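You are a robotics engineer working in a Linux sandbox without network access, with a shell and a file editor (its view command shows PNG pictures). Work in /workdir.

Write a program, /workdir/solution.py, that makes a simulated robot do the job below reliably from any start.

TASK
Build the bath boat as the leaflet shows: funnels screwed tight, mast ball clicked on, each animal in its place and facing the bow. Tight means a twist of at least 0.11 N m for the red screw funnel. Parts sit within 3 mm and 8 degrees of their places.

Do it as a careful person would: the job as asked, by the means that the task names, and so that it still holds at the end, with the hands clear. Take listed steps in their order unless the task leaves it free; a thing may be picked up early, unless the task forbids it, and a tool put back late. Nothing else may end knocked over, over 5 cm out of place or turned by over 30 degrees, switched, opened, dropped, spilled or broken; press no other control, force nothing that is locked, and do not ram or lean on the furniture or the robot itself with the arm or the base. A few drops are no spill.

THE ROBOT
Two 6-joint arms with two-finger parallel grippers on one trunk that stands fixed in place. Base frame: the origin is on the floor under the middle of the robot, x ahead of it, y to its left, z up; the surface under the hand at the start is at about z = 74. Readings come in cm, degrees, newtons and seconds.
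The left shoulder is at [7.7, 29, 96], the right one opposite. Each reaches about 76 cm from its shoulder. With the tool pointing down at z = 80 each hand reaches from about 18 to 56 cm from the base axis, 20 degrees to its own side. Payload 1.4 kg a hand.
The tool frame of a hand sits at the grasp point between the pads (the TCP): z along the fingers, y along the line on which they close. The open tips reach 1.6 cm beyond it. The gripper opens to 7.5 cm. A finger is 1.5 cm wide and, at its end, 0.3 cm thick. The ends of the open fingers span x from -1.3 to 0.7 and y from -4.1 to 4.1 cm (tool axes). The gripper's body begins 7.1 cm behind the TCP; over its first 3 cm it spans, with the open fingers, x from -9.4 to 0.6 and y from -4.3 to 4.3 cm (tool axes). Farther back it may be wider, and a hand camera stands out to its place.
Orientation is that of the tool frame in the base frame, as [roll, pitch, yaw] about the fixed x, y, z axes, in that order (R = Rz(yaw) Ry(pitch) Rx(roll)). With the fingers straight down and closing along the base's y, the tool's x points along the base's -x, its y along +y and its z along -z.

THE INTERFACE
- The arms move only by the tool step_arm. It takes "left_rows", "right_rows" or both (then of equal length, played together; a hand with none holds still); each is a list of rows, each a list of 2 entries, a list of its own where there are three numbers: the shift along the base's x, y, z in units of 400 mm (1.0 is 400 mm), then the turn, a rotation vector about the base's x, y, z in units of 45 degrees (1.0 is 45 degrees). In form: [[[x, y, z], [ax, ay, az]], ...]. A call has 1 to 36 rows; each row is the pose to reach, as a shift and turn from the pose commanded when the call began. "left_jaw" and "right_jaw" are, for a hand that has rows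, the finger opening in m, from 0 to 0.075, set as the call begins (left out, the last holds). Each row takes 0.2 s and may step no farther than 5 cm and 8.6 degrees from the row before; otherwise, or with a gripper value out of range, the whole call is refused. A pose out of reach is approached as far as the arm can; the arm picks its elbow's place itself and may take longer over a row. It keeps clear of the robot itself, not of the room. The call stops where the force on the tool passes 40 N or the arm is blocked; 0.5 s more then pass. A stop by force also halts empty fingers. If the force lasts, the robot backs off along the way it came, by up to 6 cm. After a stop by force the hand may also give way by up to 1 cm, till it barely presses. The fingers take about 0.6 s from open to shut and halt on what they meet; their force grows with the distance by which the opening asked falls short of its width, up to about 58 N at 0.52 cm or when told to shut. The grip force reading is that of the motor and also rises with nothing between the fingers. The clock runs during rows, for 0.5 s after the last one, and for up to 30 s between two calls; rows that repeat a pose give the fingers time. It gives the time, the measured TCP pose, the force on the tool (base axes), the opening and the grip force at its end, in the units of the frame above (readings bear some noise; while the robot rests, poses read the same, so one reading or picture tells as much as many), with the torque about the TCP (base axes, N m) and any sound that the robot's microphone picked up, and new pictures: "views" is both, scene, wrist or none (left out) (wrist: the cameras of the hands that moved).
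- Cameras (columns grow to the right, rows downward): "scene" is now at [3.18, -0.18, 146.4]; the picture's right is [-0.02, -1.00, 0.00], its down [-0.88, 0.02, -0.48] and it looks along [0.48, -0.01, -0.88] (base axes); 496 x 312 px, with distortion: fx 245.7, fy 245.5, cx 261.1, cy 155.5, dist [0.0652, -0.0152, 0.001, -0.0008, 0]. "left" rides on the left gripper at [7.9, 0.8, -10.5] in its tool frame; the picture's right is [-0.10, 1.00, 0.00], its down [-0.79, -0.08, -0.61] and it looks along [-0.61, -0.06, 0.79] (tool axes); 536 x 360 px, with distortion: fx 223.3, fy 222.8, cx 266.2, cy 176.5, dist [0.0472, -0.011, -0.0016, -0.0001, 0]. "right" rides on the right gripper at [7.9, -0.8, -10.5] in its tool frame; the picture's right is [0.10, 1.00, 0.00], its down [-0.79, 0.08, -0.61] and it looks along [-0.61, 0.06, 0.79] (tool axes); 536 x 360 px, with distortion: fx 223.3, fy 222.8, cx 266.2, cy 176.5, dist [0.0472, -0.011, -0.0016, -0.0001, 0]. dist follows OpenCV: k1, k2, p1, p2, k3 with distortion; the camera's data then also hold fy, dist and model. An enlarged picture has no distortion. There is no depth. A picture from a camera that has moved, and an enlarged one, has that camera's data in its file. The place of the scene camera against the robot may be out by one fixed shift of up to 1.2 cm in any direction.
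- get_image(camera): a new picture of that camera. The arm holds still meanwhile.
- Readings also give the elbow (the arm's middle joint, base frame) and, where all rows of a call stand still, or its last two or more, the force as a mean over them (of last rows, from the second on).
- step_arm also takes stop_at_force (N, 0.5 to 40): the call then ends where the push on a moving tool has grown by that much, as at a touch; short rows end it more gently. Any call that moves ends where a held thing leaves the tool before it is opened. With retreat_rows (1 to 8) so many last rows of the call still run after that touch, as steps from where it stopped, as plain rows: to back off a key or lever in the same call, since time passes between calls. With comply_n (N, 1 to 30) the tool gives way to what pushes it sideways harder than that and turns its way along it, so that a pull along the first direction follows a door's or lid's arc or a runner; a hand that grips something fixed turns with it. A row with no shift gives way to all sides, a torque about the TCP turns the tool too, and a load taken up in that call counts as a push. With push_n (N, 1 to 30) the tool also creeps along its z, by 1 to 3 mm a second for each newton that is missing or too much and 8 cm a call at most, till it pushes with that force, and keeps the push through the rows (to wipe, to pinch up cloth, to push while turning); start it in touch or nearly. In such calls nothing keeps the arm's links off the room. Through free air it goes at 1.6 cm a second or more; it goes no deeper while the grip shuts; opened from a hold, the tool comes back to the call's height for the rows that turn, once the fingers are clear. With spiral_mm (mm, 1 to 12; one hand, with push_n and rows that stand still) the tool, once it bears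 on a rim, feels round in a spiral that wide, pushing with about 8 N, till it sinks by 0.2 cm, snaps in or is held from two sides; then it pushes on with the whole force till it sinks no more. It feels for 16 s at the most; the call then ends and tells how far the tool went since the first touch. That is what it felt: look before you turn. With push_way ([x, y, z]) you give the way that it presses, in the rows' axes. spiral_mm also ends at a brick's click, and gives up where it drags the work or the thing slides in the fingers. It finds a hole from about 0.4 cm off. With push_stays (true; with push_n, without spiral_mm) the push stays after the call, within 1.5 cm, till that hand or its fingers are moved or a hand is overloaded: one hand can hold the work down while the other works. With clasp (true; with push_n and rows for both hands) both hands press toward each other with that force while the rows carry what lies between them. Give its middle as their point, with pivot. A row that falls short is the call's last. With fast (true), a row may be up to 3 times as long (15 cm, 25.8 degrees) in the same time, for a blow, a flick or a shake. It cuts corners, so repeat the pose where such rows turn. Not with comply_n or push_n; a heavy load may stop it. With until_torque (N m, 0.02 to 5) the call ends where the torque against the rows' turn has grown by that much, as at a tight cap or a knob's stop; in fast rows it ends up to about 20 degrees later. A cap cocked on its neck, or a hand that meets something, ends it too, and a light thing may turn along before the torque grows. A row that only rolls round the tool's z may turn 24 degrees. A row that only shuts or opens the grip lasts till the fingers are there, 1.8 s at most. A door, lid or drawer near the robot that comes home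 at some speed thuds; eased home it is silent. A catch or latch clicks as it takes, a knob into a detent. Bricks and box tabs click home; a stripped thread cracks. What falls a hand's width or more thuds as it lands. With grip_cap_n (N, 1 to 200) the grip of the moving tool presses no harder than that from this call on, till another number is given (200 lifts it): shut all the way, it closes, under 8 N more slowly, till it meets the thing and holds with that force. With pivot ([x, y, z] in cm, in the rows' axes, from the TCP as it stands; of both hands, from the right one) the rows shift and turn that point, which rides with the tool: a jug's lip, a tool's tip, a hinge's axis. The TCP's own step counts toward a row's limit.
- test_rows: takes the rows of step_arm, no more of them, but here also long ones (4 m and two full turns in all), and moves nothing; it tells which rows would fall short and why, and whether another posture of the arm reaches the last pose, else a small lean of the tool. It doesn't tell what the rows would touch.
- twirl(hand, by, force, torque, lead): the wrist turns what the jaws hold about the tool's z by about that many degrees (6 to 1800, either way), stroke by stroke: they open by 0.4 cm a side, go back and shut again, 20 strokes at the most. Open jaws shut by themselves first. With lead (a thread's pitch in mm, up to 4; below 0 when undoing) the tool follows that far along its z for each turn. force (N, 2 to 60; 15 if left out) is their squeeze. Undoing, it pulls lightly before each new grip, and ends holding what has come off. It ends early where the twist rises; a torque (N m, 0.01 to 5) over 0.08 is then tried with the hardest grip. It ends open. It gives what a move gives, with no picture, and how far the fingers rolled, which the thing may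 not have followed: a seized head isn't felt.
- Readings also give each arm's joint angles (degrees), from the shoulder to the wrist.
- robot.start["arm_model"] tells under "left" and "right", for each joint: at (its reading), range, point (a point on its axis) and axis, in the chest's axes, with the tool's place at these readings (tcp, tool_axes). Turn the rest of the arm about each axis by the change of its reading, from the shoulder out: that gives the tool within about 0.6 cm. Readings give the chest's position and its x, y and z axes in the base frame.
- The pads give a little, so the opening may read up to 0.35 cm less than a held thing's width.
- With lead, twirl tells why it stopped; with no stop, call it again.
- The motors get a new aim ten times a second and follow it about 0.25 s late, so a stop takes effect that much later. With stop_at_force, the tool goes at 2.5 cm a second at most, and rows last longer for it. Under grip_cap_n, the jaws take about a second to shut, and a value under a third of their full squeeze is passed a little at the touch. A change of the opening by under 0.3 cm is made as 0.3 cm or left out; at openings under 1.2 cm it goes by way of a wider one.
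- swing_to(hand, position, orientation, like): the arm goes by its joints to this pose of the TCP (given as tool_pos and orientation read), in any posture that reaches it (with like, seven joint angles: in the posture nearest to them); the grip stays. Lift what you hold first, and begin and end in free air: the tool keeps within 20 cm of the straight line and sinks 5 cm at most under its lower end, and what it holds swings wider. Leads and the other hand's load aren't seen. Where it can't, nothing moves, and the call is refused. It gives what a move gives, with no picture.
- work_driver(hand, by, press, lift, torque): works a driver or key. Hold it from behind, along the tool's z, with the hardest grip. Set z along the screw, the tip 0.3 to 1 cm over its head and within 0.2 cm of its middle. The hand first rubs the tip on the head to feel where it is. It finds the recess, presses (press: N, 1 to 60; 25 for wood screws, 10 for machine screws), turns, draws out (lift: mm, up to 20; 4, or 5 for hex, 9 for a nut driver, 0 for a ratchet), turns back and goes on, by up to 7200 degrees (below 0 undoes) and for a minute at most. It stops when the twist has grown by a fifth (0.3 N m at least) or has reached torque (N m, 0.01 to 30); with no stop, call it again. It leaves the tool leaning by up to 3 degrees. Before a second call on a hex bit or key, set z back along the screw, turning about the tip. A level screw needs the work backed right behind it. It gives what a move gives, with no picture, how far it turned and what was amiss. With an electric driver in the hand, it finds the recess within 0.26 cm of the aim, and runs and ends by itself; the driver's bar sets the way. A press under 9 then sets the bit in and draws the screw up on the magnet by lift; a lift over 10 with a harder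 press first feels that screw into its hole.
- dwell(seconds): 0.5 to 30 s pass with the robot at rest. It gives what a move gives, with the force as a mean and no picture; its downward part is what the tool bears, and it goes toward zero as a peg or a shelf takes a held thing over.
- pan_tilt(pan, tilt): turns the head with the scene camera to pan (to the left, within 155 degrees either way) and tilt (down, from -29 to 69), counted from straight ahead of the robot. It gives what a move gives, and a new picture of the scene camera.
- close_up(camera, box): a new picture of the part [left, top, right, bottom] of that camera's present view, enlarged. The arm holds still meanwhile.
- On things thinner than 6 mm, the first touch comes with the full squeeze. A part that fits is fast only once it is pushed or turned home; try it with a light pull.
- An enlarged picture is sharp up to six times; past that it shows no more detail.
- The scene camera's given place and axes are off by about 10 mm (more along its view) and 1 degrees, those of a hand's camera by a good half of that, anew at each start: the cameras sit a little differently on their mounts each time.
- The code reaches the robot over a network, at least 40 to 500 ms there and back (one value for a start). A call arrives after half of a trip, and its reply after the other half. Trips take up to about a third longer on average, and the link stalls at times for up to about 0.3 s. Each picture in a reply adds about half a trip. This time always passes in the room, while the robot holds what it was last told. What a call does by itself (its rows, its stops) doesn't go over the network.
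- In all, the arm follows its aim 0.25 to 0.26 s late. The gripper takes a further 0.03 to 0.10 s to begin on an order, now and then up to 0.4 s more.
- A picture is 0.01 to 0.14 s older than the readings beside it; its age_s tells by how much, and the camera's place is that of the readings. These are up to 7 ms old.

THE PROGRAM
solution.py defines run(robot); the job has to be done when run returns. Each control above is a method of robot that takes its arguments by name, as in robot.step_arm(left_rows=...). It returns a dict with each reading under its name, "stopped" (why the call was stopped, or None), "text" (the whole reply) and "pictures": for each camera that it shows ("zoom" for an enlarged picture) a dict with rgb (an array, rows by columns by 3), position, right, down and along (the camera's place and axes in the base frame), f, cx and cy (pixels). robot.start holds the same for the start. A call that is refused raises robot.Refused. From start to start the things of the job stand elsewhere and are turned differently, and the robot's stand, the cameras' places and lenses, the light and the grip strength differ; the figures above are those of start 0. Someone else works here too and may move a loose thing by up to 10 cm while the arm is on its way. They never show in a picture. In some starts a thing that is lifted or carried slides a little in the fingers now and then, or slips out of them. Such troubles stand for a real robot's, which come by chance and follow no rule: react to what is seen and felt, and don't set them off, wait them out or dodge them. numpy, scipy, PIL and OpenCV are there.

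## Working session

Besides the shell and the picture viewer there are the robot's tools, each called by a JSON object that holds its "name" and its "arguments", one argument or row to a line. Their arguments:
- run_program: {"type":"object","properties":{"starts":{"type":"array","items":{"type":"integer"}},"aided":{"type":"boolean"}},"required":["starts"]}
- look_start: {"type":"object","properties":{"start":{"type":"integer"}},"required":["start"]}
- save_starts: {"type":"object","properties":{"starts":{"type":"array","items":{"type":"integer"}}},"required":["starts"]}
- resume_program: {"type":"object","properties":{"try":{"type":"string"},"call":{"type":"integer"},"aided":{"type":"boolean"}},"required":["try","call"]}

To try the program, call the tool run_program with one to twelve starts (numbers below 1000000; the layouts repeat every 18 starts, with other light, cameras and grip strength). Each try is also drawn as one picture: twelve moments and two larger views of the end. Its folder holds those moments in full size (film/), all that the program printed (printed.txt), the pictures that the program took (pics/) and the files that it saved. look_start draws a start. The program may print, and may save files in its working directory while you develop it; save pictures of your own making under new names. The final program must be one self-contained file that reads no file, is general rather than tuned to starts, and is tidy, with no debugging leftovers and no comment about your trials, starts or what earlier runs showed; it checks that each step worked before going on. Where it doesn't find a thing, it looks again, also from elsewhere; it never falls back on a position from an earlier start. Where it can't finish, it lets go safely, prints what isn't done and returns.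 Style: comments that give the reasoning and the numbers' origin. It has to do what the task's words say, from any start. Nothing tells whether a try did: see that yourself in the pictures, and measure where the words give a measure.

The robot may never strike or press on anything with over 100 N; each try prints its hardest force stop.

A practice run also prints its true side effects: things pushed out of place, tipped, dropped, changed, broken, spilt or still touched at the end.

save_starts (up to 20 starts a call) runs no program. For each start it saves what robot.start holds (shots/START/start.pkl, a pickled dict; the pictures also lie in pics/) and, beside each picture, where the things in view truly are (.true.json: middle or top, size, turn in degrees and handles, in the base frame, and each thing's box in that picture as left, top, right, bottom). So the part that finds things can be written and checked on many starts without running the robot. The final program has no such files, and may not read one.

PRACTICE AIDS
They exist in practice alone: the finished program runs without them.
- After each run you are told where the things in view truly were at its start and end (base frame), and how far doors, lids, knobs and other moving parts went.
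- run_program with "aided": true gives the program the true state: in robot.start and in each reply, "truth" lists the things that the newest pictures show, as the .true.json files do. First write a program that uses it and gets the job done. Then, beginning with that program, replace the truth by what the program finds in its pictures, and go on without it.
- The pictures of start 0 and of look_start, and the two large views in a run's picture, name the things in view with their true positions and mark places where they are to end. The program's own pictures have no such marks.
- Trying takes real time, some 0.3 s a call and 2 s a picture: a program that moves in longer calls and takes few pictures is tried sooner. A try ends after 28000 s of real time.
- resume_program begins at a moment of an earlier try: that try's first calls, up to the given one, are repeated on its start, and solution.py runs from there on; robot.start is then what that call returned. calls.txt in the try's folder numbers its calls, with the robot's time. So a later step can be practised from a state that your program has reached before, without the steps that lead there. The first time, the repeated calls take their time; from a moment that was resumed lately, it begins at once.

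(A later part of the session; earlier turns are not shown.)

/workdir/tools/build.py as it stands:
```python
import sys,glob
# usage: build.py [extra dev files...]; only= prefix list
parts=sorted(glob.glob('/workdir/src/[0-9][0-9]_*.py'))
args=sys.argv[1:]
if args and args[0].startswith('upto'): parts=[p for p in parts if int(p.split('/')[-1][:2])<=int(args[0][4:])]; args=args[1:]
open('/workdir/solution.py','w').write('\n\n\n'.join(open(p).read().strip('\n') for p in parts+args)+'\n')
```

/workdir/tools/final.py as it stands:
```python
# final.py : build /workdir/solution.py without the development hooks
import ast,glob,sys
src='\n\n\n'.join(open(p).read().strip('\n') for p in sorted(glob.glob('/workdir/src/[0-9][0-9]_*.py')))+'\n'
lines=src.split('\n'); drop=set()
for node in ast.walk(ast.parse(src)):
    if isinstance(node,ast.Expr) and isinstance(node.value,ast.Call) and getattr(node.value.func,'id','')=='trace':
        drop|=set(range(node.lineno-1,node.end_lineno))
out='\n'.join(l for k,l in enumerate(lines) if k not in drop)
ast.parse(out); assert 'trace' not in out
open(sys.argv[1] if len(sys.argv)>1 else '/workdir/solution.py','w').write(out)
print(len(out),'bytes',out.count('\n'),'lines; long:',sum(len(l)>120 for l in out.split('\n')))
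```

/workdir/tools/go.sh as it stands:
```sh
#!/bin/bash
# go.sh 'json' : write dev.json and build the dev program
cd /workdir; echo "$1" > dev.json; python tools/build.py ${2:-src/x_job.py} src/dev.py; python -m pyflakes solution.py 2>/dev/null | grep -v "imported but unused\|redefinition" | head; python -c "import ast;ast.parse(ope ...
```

```bash
cd /workdir && sed -n 200,390p src/70_handling.py
```

```text
    def place(self, arm, seat):
        part = arm.held
        costs = self.place_costs(arm, part, seat).ravel()
        if costs.min() == np.inf:
            raise Trouble(f"the {part.name} can't be put in place as it is held")
        part.local = part.local @ inverse(part.kind.turns[costs.argmin()])   # a turn that leaves it as it is
        goal = functools.partial(hand_over, part, seat)
        self.make_way(arm)
        if seat.support is not None:
            self.check_boat()
        self.go(arm, lifted(arm, arm.posture(goal(seat.entry + 1)), 2))
        arm.stroke(goal(seat.entry + 1), tip=apply(part.T, seat.point))
        if seat.support is not None or part.kind.rests:
            self.watch(arm, seat, goal)
        if seat.support is None:
            self.check_load(arm)
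            arm.stroke(goal(0.7))
            arm.slide(goal(-0.3), 0.3)
        else:
            part.support, part.home = seat.support, seat.local
            self.hover(arm, seat, goal)
            {'funnel': self.screw, 'ball': self.click}.get(part.name, self.insert)(arm, seat, goal)
        self.finish(arm, seat)

    def watch(self, arm, seat, goal):
        """Has the other hand look on while this one puts its part in and leaves again."""
        ends = [arm.posture(goal(0, yaw=-angle)) for angle in range(0, SWEEP * (arm.held.name == 'funnel') + 1, 30)]
        self.post_observer(arm, arm.held, apply(raised(seat.T, seat.entry), seat.point),
                           ends[:1] + [lifted(arm, q, max(9, seat.entry + 3)) for q in ends])

    def finish(self, arm, seat):
        part = arm.held
        self.let_go(arm, seat)
        if part.done:   # felt to be tight, or heard to click
            part.local = part.home
        else:
            self.confirm(arm, part, seat)
        if self.observer is not None:
            self.park(self.observer)

    def hover(self, arm, seat, goal):
        """Brings the held part to rest just over its seat."""
        for attempt in range(4):
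            arm.load_picture = None   # in free air each look may put the last one right
            shift, lean, turn = self.measure(arm, seat)
            if attempt and length(shift[:2]) < 0.15 and lean < 2 and abs(turn) < 2:
                break
            if self.place_costs(arm, arm.held, seat).ravel()[0] == np.inf and (lean > 6 or abs(turn) > 6):
                raise Trouble(f'the {arm.held.name} has shifted too far in the fingers')
            arm.stroke(goal(seat.entry + 0.7), tip=apply(arm.held.T, seat.point))

    def enter(self, arm, seat, goal, entered):
        """Comes down, with 2 or 3 N at most, till the part has entered. A miss leaves it resting
        on the rim, where it is measured to aim better. Gives the aim that worked."""
        part, aside, depth = arm.held, np.zeros(2), 0.6
        for attempt in range(12):
            # The cameras may be half a millimetre out, so later tries feel round their aim.
            probe = 0.03 * math.sqrt(max(attempt - 2, 0)) * np.array([math.cos(2.4 * attempt), math.sin(2.4 * attempt)])
            arm.stroke(goal(seat.entry - depth, aside + probe), free=False, tip=apply(part.T, seat.point))
            trace('try', part, attempt, *misfit(part, seat), 'entry', seat.entry, 'aside', aside, probe)
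            shift = self.measure(arm, seat)[0]
            if entered(shift):
                return aside + probe
            aside -= np.clip(0.3 * (shift[:2] - probe), -0.1, 0.1)
            if length(shift[:2]) < 0.12 and shift[2] < seat.entry - 0.06:   # past the rim, but the hand stays high
                depth = min(depth + 0.15, 1.0)
        arm.fumbles += 1
        arm.shunned.append(arm.q)
        raise Trouble(f"the {part.name} doesn't find its place")

    def insert(self, arm, seat, goal):
        def entered(shift):
            return shift[2] < seat.entry - 0.28 and length(shift[:2]) < 0.4

        def down(shift):
            return shift[2] < seat.fall + (0.5 if arm.held.name == 'buoy' else 0.2)   # a buoy slips down by itself

        for attempt in range(4):
            if not entered(misfit(arm.held, seat)[0]):
                aside = self.enter(arm, seat, goal, entered)
                if not (seat.fall and down(misfit(arm.held, seat)[0])):
                    arm.slide(goal(seat.fall or -0.4, aside), 0.4)
            else:   # it binds on the way, so it is drawn back a little and set straight
                arm.stroke(goal(seat.fall - 0.2 - 0.2 * attempt), free=False)
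            trace('down', arm.held, *misfit(arm.held, seat))
            if down(misfit(arm.held, seat)[0]) or down(self.measure(arm, seat)[0]):
                return
        raise Trouble(f"the {arm.held.name} doesn't go down")

    def click(self, arm, seat, goal):
        """Presses the ball on, harder and harder till it is heard to take."""
        self.enter(arm, seat, goal, lambda shift: shift[2] < seat.entry - 0.4 and length(shift[:2]) < 0.2)
        arm.settle()
        arm.set_jaws(0, 3, grip_cap_n=FULL_SQUEEZE)
        for force in range(4, 33, 4):
            reply = arm.bear([force - 2, force, force])
            trace('press', force, *misfit(arm.held, seat), np.degrees(arm.q - arm.target).round(1))
            heard = 'snap' in reply['text'] or 'click' in reply['text']
            if heard:
                break
        arm.bear(np.linspace(force, 0, 5))
        arm.held.done = heard or self.measure(arm, seat)[0][2] < 0.15
        if not arm.held.done:
            arm.fumbles += 1
            raise Trouble("the ball doesn't click on")

    def screw(self, arm, seat, goal):
        rests = []

        def centred(shift):
            """The post's tip centres the funnel. Where the cameras are a millimetre out, that
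            shows in two tries that end at the same place."""
            rests.append(shift[:2])
            steady = len(rests) > 1 and length(rests[-1] - rests[-2]) < 0.06
            return length(shift[:2]) < (0.16 if steady else 0.08)

        self.enter(arm, seat, goal, centred)
        self.run_down(arm, seat, goal, THREAD)

    def screw_further(self, funnel):
        """Takes a funnel anew that was let go on its thread."""
        seat = Seat(funnel.support, funnel.home)

        def set_on_post():
            funnel.local = raised(seat.local, np.clip(misfit(funnel, seat)[0][2], 0, THREAD))
            return misfit(funnel, seat)[0][2]

        set_on_post()
        arm, _ = self.grasp(funnel, {arm: self.place_costs(arm, funnel, seat) for arm in self.free_arms()})
        height = set_on_post()
        self.hold(arm, funnel, inverse(funnel.T) @ arm.hand.T)
        goal = functools.partial(hand_over, funnel, seat)
        self.watch(arm, seat, goal)
        self.run_down(arm, seat, goal, height)
        self.finish(arm, seat)

    def run_down(self, arm, seat, goal, height):
        """Turns the funnel down in half turns of the hand, then tightens it. Once it is on the
        thread it counts as part of the boat: if the hand rose with it, the boat would come along."""
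        part, drifts = arm.held, {looker: looker.drift for looker in self.lookers(arm)}

        def turn(angles, **options):
            """Gives whether the hand got there."""
            try:
                arm.follow([arm.posture(goal(height + PITCH * angle / 360, yaw=angle)) for angle in angles], **options)
            except Stopped:
                return False
            return True

        def tighten():
            """The boat would turn along at 0.13 N m; 10 N from above hold it for three times that."""
            arm.bear([3, 6, 10])
            twists = [0, 0]
            for angle in range(-3, -90, -3):
                if min(twists[-2:]) > TIGHT or not turn([angle + 1.5, angle], force=10):
                    break
                twists.append(arm.twist - ROLL_FRICTION)
                trace('tighten', angle, arm.twist, np.degrees(arm.q - arm.target).round(1))
            arm.settle()
            arm.bear([6, 3, 0])
            return min(twists[-2:]) > TIGHT

        home, misgivings = False, 0
        for _ in range(18):   # twelve half turns are needed
            yaw = yaw_of(arm.hand.T)
            if home and height < 0.25:
                part.slack = not tighten()
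                if not part.slack:
                    return
                misgivings += 1
            else:   # slowly near the end, since the stop comes a quarter of a second late
                home = not turn(np.linspace(0, -SWEEP, 24 if height > 0.3 else 46)[1:], force=1.5, until_torque=0.06)
            part.done = part.slack = True
            angle = wrapped(yaw_of(arm.hand.T) - yaw + 90) - 90
            height = max(height + PITCH * angle / 360, 0)
            seen, support = self.funnel_height(arm, seat, height, drifts)
            trace('turn', angle, 'twist', arm.twist, 'height', height, seen, support, 'opening', arm.opening)
            if support > 0.55:
                height = seen
            misgivings += (support <= 0.55) + (abs(arm.opening - arm.load_width) > 0.3)
            if misgivings >= 3:
                break
            arm.settle()
            arm.set_jaws(arm.load_width + 2 * SPARE)
            turn(np.linspace(angle, 0, 24))
            with contextlib.suppress(Stopped):
                arm.stroke(goal(height))
            arm.settle()
            arm.set_jaws(0, 6, grip_cap_n=40 if home else 12)
        raise Trouble("a funnel doesn't get tight")
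```

```bash
cd /workdir && cat src/65_watch.py
```

```text
# --------------------------------------------------------------------------
# Measuring while working: the hand, what it holds and the boat against each other
# --------------------------------------------------------------------------

def grip_doubt(part, shift, turn):
    """Doubt of a held part's pose in the hand's axes: it turns about the pads. No camera can
    tell how the ball is turned, so that is taken to stay as it was picked up."""
    return about_point(spread(shift, 0.05 if part.name == 'ball' else turn), part.local[:3, 3] - (0, 0, 1))


def spun(wheel, angles):
    """The wheel's pose after each of these turns about its axle."""
    return [wheel @ pose(AXLE, about('y', angle)) @ pose(-AXLE) for angle in angles]


def misfit(part, seat):
    """How far the part is from its seat: the shift of its entering point in the seat's axes,
    its lean and its turn."""
    T = inverse(seat.T) @ part.T
    turn = 0.0 if part.kind.symmetry == ROUND else wrapped(yaw_of(T), part.kind.symmetry)
    return apply(T, seat.point) - seat.point, lean_of(T), turn


def seated(part, seat):
    """Within the task's 3 mm and 8 degrees, less what the cameras may be out. Once a part is
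    down, its seat leaves it 2 mm of play at most, so sideways a rough check will do."""
    shift, lean, turn = misfit(part, seat)
    return abs(shift[2]) < 0.22 and length(shift[:2]) < 0.35 and lean < 6 and abs(turn) < 6


class Watcher(Planner):
    def make_way(self, arm):
        if self.other(arm).held is None:
            self.park(self.other(arm))

    def boat_points(self, target):
        """Points of the boat near the target, and the target itself."""
        points = np.vstack([target] + [part.points() for part in self.parts if part.done])
        return points[np.linalg.norm(points - target, axis=1) < (6 if self.deck.done else 12)]

    def post_observer(self, arm, part, target, postures):
        """One camera is unsure of distances and of a part's lean. So the free hand looks on
        from the side, clear of all the postures that the working arm is going to take."""
        other = self.other(arm)
        if other.held is None:
            columns = np.vstack([self.columns(other), arm_columns(arm, postures)])
            _, q = self.viewpoint(other, target, (15, 45), [part.points(), self.boat_points(target)], columns,
                                  unit(target - arm.camera.T[:3, 3]))
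            trace('observer', other, _, q if q is None else np.degrees(q).round())
            if q is not None:
                self.go(other, q)
                other.stroke(other.modelled(q))
                self.observer = other

    def lookers(self, arm):
        return [arm] + [self.observer] * (self.observer is not None)

    def hand_doubts(self, arm, slack=1):
        return {looker.hand: self.hand_doubt(looker, slack) for looker in self.lookers(arm)}

    def look(self, arm, points):
        """The whole picture and an enlargement of the points, from this hand and from its observer."""
        return [picture for looker in self.lookers(arm) for picture in (looker.eye.whole(), looker.eye.zoom(points, 1))]

    def fit(self, doubts, pictures, things, reaches):
        fit = Fit(doubts, [(pictures, things, self.scenery())], reaches, 160)
        for arm in self.arms:
            arm.keep_drift()
        return fit

    def check_table(self):
        """Someone else works here too: are the loose parts that the head sees still in their places?"""
        blockers = [arm_spheres(arm, arm.q[None], arm.opening, arm.held) for arm in self.arms]
        middles = np.vstack([middles[0] for middles, _ in blockers]
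                            + [np.linspace(*arm.linkage.joints(arm.q)[:2], 6) for arm in self.arms])
        radii = np.concatenate([radii for _, radii in blockers] + [[6] * 12]) + 1.5
        eye = self.head.frame.T[:3, 3]
        loose = [part for part in self.parts if part.known and part.parent is None and not part.done and np.all(
            np.linalg.norm(np.cross(middles - eye, unit(part.T[:3, 3] - eye)), axis=1) > radii + part.kind.girth)]
        for side in (1, -1):
            parts = [part for part in loose if side * part.T[1, 3] >= 0]
            picture = self.head.zoom(np.vstack([part.points() for part in parts]), 3) if parts else None
            for part in parts:
                share = colour_share(picture, part, self.scenery())
                trace('share', part, share, part.share)
                if share < 0.4 * part.share:
                    part.known = False
                part.share = share
        if not all(part.known for part in loose):
            raise Trouble('something has been moved')

    def check_boat(self):
        """The same for the boat, before a hand carries something over it."""
        top = self.deck if self.deck.done else self.hull
        fit = self.fit({self.hull: on_table(0.3, 1)}, [self.head.zoom(top.points(), 2)], [top], (0.6, 0.3))
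        support, count = fit.support(top)
        trace('boat', support, count, fit)
        fit.undo()
        if support < 0.45 and count > 60:
            self.boat_moved = True
            raise Trouble('the boat has been moved')

    def refind(self, arm, part):
        """With the hand over a loose part, see exactly where it is. Someone may have moved it."""
        others, expected = self.scenery(), part.local
        if part.parent is None:
            picture = arm.eye.zoom(part.points(), 2)
            doubts = {arm.hand: self.hand_doubt(arm, 1.5) + spread((0, 0, 0.15))}
            merit = recognise(picture, part, others, 1.8, 12 if part.kind.radius > 10 else 180, doubts)
            if merit < 0.6 and part.kind.rests:   # it may lie otherwise than it seemed from afar
                ground = pose((*apply(expected, part.kind.middle)[:2], apply(expected, part.kind.points)[:, 2].min()))
                merit = recognise(picture, part, others, 2.5, 180, doubts,
                                  [part.local, ground] + [ground @ rest for rest in part.kind.rests])
            if part.name.endswith('body') and standing(part.T):
                square_up(picture, part, others)
            arm.keep_drift()
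        else:
            merit = self.locate(arm, part, spread(0.2, 3))
        trace('refind', part, merit, difference(part.local, expected), lean_of(part.T))
        # Shifted along its length, the deck still shows half of its edges in their places. A part
        # that the search has found at the same place again is just hard to see from here.
        again = sum(length(part.T[:2, 3] - place) < 1.5 for place in part.kind.doubted)
        if merit < (0.6 if part is self.deck and not part.done else 0.35) * 0.8 ** min(again, 2):
            part.local = expected
            if part.done:
                self.boat_moved = True
            else:
                part.doubt()
            raise Trouble(f"the {part.name} isn't where it was")

    def see_load(self, arm, pictures, slack, unmoved=False):
        """Follow the held part in the fingers. If it no longer fits, it may have slid, swung or
        turned, unless it is known to be unmoved. slack scales the doubt of the observer's pose."""
        part, start = arm.held, arm.held.local
        observer = {looker.hand: self.hand_doubt(looker, slack) for looker in self.lookers(arm)[1:]}

        def attempt(guess, doubt, reaches):
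            part.local = guess
            fit = Fit({part: doubt, **observer}, [(pictures, [part], self.scenery())], reaches, 160)
            result = *fit.support(part), part.local, doubt
            trace('attempt', part, result[0], difference(part.local, start), fit)
            fit.undo()
            return result

        best = attempt(start, arm.load_doubt + grip_doubt(part, 0.03, 0.7), (0.3, 0.12, 0.05))
        if best[1] < 25:   # hidden from this side, so nothing can be told
            return best[-1]
        if best[0] < max(0.9 * arm.load_support, 0.65) and not unmoved:
            wide, record = grip_doubt(part, (0.4, 0.15, 0.4), (4, 12, 8)), best[0]
            guesses = [(0, 0, 0), (0.5, 0, 0)]
            guesses += [(0.2, swing, 0) for swing in (14, -14, 30, -30)] * (part.name != 'ball')
            guesses += [(0, 0, 22), (0, 0, -22)] * (part.kind.symmetry != ROUND)
            for number, (slide, swing, spin) in enumerate(guesses):
                if number > 3 and best[0] > 0.6:
                    break
                guess = pose((0, 0, 1 + slide), about('y', swing)) @ pose((0, 0, -1)) @ start @ upright(0, 0, 0, spin)
                result = attempt(guess, wide, (0.7, 0.3, 0.12, 0.05))
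                # A wrong pose may fit up to 0.15 better by chance; a true slip gains far more.
                score = result[0] - 0.05 - min(length(difference(result[2], start)[3:]), 0.13)
                if score > record and result[1] > best[1] / 2:
                    best, record = result, score
        arm.load_support, _, part.local, doubt = best
        trace('load', part, arm.load_support, difference(part.local, start))
        if arm.load_support < 0.3 and not unmoved:
            part.local, part.known = start, False
            raise Trouble(f"the {part.name} isn't in the fingers")
        return doubt

    def check_load(self, arm):
        self.see_load(arm, self.look(arm, arm.held.points()), 1.5)

    def boat_doubts(self, things):
        """Takes these parts of the boat to be in their seats, and gives their doubts: the
        boat may have been nudged, and each part on it has a little play."""
        for part in things:
            part.local = levelled(part.local) if part is self.hull else part.home
        return {part: on_table(0.4, 2) if part is self.hull else spread((0.04, 0.04, 0.02), (0.5, 0.5, 1.5))
                for part in things}

    def see_boat(self, arm, pictures, support):
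        """Fits the hands and the boat to each other. A held part ties the two hands together.
        Gives the boat's parts that were used, and what doubt is left of all."""
        things = list(dict.fromkeys(support.lineage() + [self.deck] * self.deck.done))
        doubts = {**self.hand_doubts(arm, 2), **self.boat_doubts(things)}
        held, results = [part for part in self.parts if part.parent is arm.hand], []
        # A wide search may take a long edge for its neighbour, and a part that has slid misleads.
        for seen, reach in [(things + held, 0.8), (things, 0.3)] + [(things, 0.8)] * len(held):
            fit = Fit(doubts, [(pictures, seen, self.scenery())], (reach, 0.3), 160)
            shares, counts = np.transpose([fit.support(thing) for thing in things])
            results.append((shares @ counts / max(counts.sum(), 1), max(shares[counts > 40], default=1),
                            [frame.local for frame in doubts]))
            fit.undo()
            if results[-1][0] > 0.6:
                break
        trace('see boat', [result[0] for result in results])
        _, clearest, places = max(results, key=lambda result: result[0])
        for frame, local in zip(doubts, places):
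            frame.local = local
        for looker in self.lookers(arm):
            looker.keep_drift()
        if clearest < 0.35:
            self.boat_moved = True
            raise Trouble("the boat isn't where it was")
        return things, {frame: doubt / 4 for frame, doubt in doubts.items()}

    def measure(self, arm, seat):
        """The held part against its seat."""
        part = arm.held
        near = np.linalg.norm(part.kind.points - seat.point, axis=1) < 6
        pictures = self.look(arm, np.vstack([part.points()[near], apply(raised(seat.T, seat.entry), [seat.point])]))
        things, doubts = self.see_boat(arm, pictures, seat.support)
        # In a socket of its own colour a part loses its outline, and wrong poses fit as well as the true
        # one. But the holder's camera shows whether it has moved: that takes the likeness from 0.9 to 0.4 or less.
        before, arm.load_picture = arm.load_picture, pictures[1]
        unmoved = before is not None and likeness(before, pictures[1], part, self.scenery()) > 0.6
        trace('unmoved', unmoved)
        grip, doubt = part.local, self.see_load(arm, pictures, 0.5, unmoved)
        if length(difference(part.local, grip)[:3]) > 0.25:   # it has slipped, which has misled the first fit
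            self.see_boat(arm, pictures, seat.support)
        fit = self.fit({part: doubt, **doubts}, pictures, [part] + things, (0.15, 0.06))
        arm.load_doubt = fit.doubt(part)
        trace('measure', part, *misfit(part, seat), ['%.2f' % fit.support(thing)[0] for thing in [part] + things],
              'drift', *[looker.drift[:3] for looker in self.lookers(arm)], fit)
        return misfit(part, seat)

    def locate(self, arm, part, doubt, guesses=None):
        """A part on the boat, and the boat itself. Gives the share of its edges that were found."""
        pictures = self.look(arm, part.points())
        things, doubts = self.see_boat(arm, pictures, part.parent)
        best = (-1, None)
        for part.local in guesses or [part.local]:
            fit = self.fit({**doubts, part: doubt}, pictures, things + [part], (0.5, 0.2, 0.08))
            # Nothing sinks below its seat, so a fit that does has taken one edge for another.
            sunk = part.local[2, 3] < part.home[2, 3] - 0.2
            best = max(best, (fit.support(part)[0] * (0.7 if sunk else 1), part.local), key=lambda entry: entry[0])
            trace('locate', part, part.local, fit.support(part)[0], 'hull', fit.support(self.hull)[0], self.hull.T, fit)
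            if best[0] > 0.7:
                break
        support, part.local = best
        return support

    def funnel_height(self, arm, seat, guess, drifts):
        """How far the held funnel has still to go down its thread, and how well it was seen. The
        roof leads the fit, since the deck's many long edges are easily confused from here. Each
        look starts from the same drifts of the hands, or the errors of a dozen would add up."""
        part, grip = arm.held, arm.held.local
        roof = next(other for other in self.parts if other.name == 'roof')
        for looker, drift in drifts.items():
            looker.drift = drift
            looker.update_frames()
        part.parent, part.local = seat.support, raised(seat.local, guess)
        pictures, things = self.look(arm, part.points()), [self.hull, self.deck, roof]
        doubts = {**self.hand_doubts(arm, 2), **self.boat_doubts(things),
                  part: spread((0.03, 0.03, 0.06), (0.5, 0.5, 0.01))}
        try:
            self.fit(doubts, pictures, [roof, part], (0.8, 0.3))
            doubts = {frame: doubt / 4 for frame, doubt in doubts.items()}
            fit = self.fit(doubts, pictures, things + [part], (0.2, 0.08))
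            trace('thread', misfit(part, seat)[0], ['%.2f' % fit.support(thing)[0] for thing in [part] + things], self.hull.T,
                  *[looker.drift[:3] for looker in drifts], fit)
            return misfit(part, seat)[0][2], fit.support(part)[0]
        finally:
            part.parent, part.local = arm.hand, grip

    def confirm(self, arm, part, seat):
        """After letting go: is the part where it should be?"""
        if seat.support is None:
            part.local = shifted(settled(seat.T), (part.T - seat.T)[:3, 3] * (1, 1, 0))
            doubts = {part: on_table(0.5, 5), **self.hand_doubts(arm)}
            support = self.fit(doubts, self.look(arm, part.points()), [part], (0.5, 0.2, 0.08)).support(part)[0]
        elif part.name == 'wheel':   # it may have spun on its axle, which doesn't matter
            doubt = about_point(spread(0.2, (3, 8, 3)), -seat.point)
            support = self.locate(arm, part, doubt, spun(part.home, (0, 15, 30, -15)))
            part.local = pose(apply(part.local, seat.point) - seat.point, about('z', yaw_of(part.local)))
        else:
            support = self.locate(arm, part, spread(0.2, 3), [part.local, part.home, raised(part.home, seat.entry)])
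        trace('confirm', part, *misfit(part, seat), support)
        if support < (0.4 if seat.support else 0.25):   # on the table it is measured anew anyway
            part.doubt()
            raise Trouble(f"the {part.name} isn't where it was put")
        if seat.support is not None and not seated(part, seat):
            raise Trouble(f"the {part.name} isn't seated")
```

```bash
cd /workdir && cat tools/at.sh; for a in "043_start238 1000 1070" ; do echo "== $a"; tools/at.sh $a | cut -c1-230 | head -70; done
```

```text
#!/bin/bash
# at.sh RUN_startK FROM TO : log lines between two call numbers
awk -v a=$2 -v b=$3 '$1+0>=a && $1+0<=b' /workdir/runs/$1/log.txt | grep -v "${4:- load \| attempt \|CHECKP\|survey \[\]  MISSING \[\]}" | sed "s/ drift .*//; s/ \+/ /g; s/'//g" | cut -c1-150
== 043_start238 1000 1070
1000 1600 come down giraffe body [-0.25 0. -0.25]
1001 1602 come down giraffe body [ 0.21 0.15 -0.01]
1002 1604 grip giraffe body right 1.93 tilt 0.02 miss [ 0.16 -0.2 -0.01] width 2.80 2.65 [21. 62. 43. 71. -1. 38.]
1008 1613 observer left -3.43 [-31. 41. 62. 41. 41. 41.]
1014 1621 measure giraffe body [ 0.25 -0.21 2.01] 0.26 0.76 [0.76, 0.76, 0.00]
1019 1624 measure giraffe body [-0.04 0.1 1.9 ] 0.28 -0.38 [0.75, 0.78, 0.00]
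1020 1627 try giraffe body 0 [0.04 0.07 0.51] 0.36 0.02 entry 1.00 aside [0. 0.] [0. 0.]
1024 1627 measure giraffe body [-0.03 0.05 0.5 ] 0.53 -0.28 [0.78, 0.72, 0.00]
1025 1629 down giraffe body [-0.05 -0.03 -0.04] 0.12 0.05
1031 1634 locate giraffe body [9.75 0.06 0.4 ] y0.9 l0.1 0.85 hull 0.00 [34.71 -2.97 74. ] y-97.4 l0.0
1031 1634 confirm giraffe body [ 0.05 0.06 -0. ] 0.15 0.89 0.85
1032 1639 ===== 15 lion body
1037 1649 refind lion body 0.66 [ 0.62 -0.72 4.73 2.19 -2.25 0.04] 178.52
1037 1649 TROUBLE the lion body is out of reach
1043 1676 refind lion body 0.81 [-0.59 -0.08 -4.59 -2.21 2.22 -0.04] 0.01
1043 1676 TROUBLE the lion body is out of reach
1049 1689 refind lion body 0.63 [0.49 0.13 0. ] [ 0. -0. 7.9] 0.01
1052 1695 come down lion body [-0.3 0.17 -0.24]
1053 1697 come down lion body [-0. -0.09 -0.09]
1054 1699 grip lion body right 4.69 tilt 22.00 miss [-0.04 0.04 -0.11] width 2.80 2.65 [ -6. 65. 43. 77. 18. -61.]
1060 1711 observer left -3.27 [-17. -23. 123. 36. 22. 20.]
1066 1719 measure lion body [0.38 0.57 1.98] 1.40 -8.90 [0.50, 0.75, 0.60]
1066 1719 TROUBLE the lion body has shifted too far in the fingers
1068 1728 stopover lion body [ 39.9 -33. 74. ] y75.0 l0.0 inf 5.09
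```

```bash
cd /workdir && for a in "043_start245 1050 1110" ; do echo "== $a"; tools/at.sh $a | cut -c1-230 | head -70; done
```

```text
== 043_start245 1050 1110
1050 1711 confirm lion body [0.16 0.12 0. ] 0.01 0.69 0.79
1056 1731 refind lion body 0.83 [-0.14 -0.16 0. ] [ 0. -0. -6.5] 0.01
1059 1738 come down lion body [ 0.03 -0.04 0.02]
1060 1740 grip lion body left 2.86 tilt 12.01 miss [0.04 0.02 0.02] width 2.80 2.65 [-24. 40. 89. 62. 2. -3.]
1067 1754 observer right -3.57 [-22. -3. 119. 42. -45. -66.]
1073 1761 measure lion body [ 0.01 -0.03 1.89] 0.79 1.15 [0.72, 0.84, 0.48]
1078 1765 measure lion body [-0.03 -0.04 1.67] 0.29 -0.02 [0.67, 0.82, 0.48]
1079 1768 try lion body 0 [0.06 0.04 0.61] 0.24 -0.11 entry 1.00 aside [0. 0.] [0. 0.]
1083 1768 measure lion body [0.04 0.03 0.62] 0.45 -0.04 [0.61, 0.72, 0.46]
1084 1771 down lion body [-0.12 0.01 0. ] 0.09 0.07
1090 1775 see boat [0.19 0.1 ]
1090 1775 locate lion body [ 0.05 -2.82 0.39] y-0.2 l0.2 0.23 hull 0.33 [ 33.69 -11.18 74. ] y-92.4 l0.0
1090 1775 locate lion body [ 0.05 -2.83 0.32] y-0.2 l0.5 0.21 hull 0.29 [ 33.68 -11.17 74. ] y-92.4 l0.0
1090 1775 locate lion body [ 0.08 -2.51 1.24] y-1.4 l5.9 0.15 hull 0.31 [ 33.64 -11.18 74. ] y-92.4 l0.0
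1090 1775 confirm lion body [-0.05 -0.02 -0.01] 0.18 -0.18 0.23
1090 1775 TROUBLE the lion body isnt where it was put
1096 1795 survey [] MISSING [lion body]
1096 1795 survey [] MISSING [lion body]
1097 1795 lost lion body [ 30.81 -11.08 78.91] y-92.4 l0.2 [array([ 30.5 , -11.02, 79.94]), array([ 28.47, -11.93, 79.92])]
1101 1806 inspect lion body [ 30.5 -11.02 79.94] 0.52 [ 30.26 -11.35 78.92] y-108.9 l0.3
1101 1806 observer left -4.57 [-40. -16. 113. 66. 41. 66.]
1107 1816 inspect2 lion body 0.72 [ 30.28 -11.37 78.91] y-93.6 l1.0 [ 0.02 -0. 1. ]
1107 1816 inspect2 lion body 0.58 [30.06 -9.85 79.63] y1.0 l51.0 [-0.16 0.76 0.63]
1107 1816 inspect2 lion body 0.75 [ 30.28 -11.43 78.9 ] y-93.4 l1.8 [ 0.03 -0. 1. ]
1107 1816 inspect2 lion body 0.58 [30.08 -9.8 79.65] y-177.9 l51.5 [ 0.13 -0.77 0.62]
1107 1816 inspect2 lion body 0.73 [ 30.29 -11.4 78.91] y-3.3 l1.5 [-0. -0.03 1. ]
1107 1816 inspect2 lion body 0.71 [ 30.28 -11.37 78.91] y86.6 l0.9 [-0.02 0. 1. ]
1107 1816 inspect2 lion body 0.73 [ 30.29 -11.37 78.91] y-3.3 l0.9 [-0. -0.02 1. ]
1107 1816 inspect2 lion body 0.51 [ 30.18 -10.85 78.87] y-157.2 l15.6 [-0.05 -0.26 0.96]
1107 1816 inspect2 lion body 0.72 [ 30.29 -11.36 78.91] y-93.7 l0.9 [ 0.02 -0. 1. ]
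1107 1816 inspect2 lion body 0.69 [ 30.33 -11.63 78.9 ] y-157.5 l5.5 [0.03 0.09 1. ]
1107 1816 inspect2 lion body 0.72 [ 30.29 -11.38 78.91] y-3.1 l1.2 [-0. -0.02 1. ]
1107 1816 ===== 16 fox body
```

```bash
cd /workdir && tools/go.sh '{}' && python tools/final.py /tmp/final_check.py && python tools/lint.py /tmp/final_check.py; rm -rf backup/src_045; cp -r src backup/src_045
```

```text
169608 bytes 3247 lines; long: 0
attrs never read []
consts []
```

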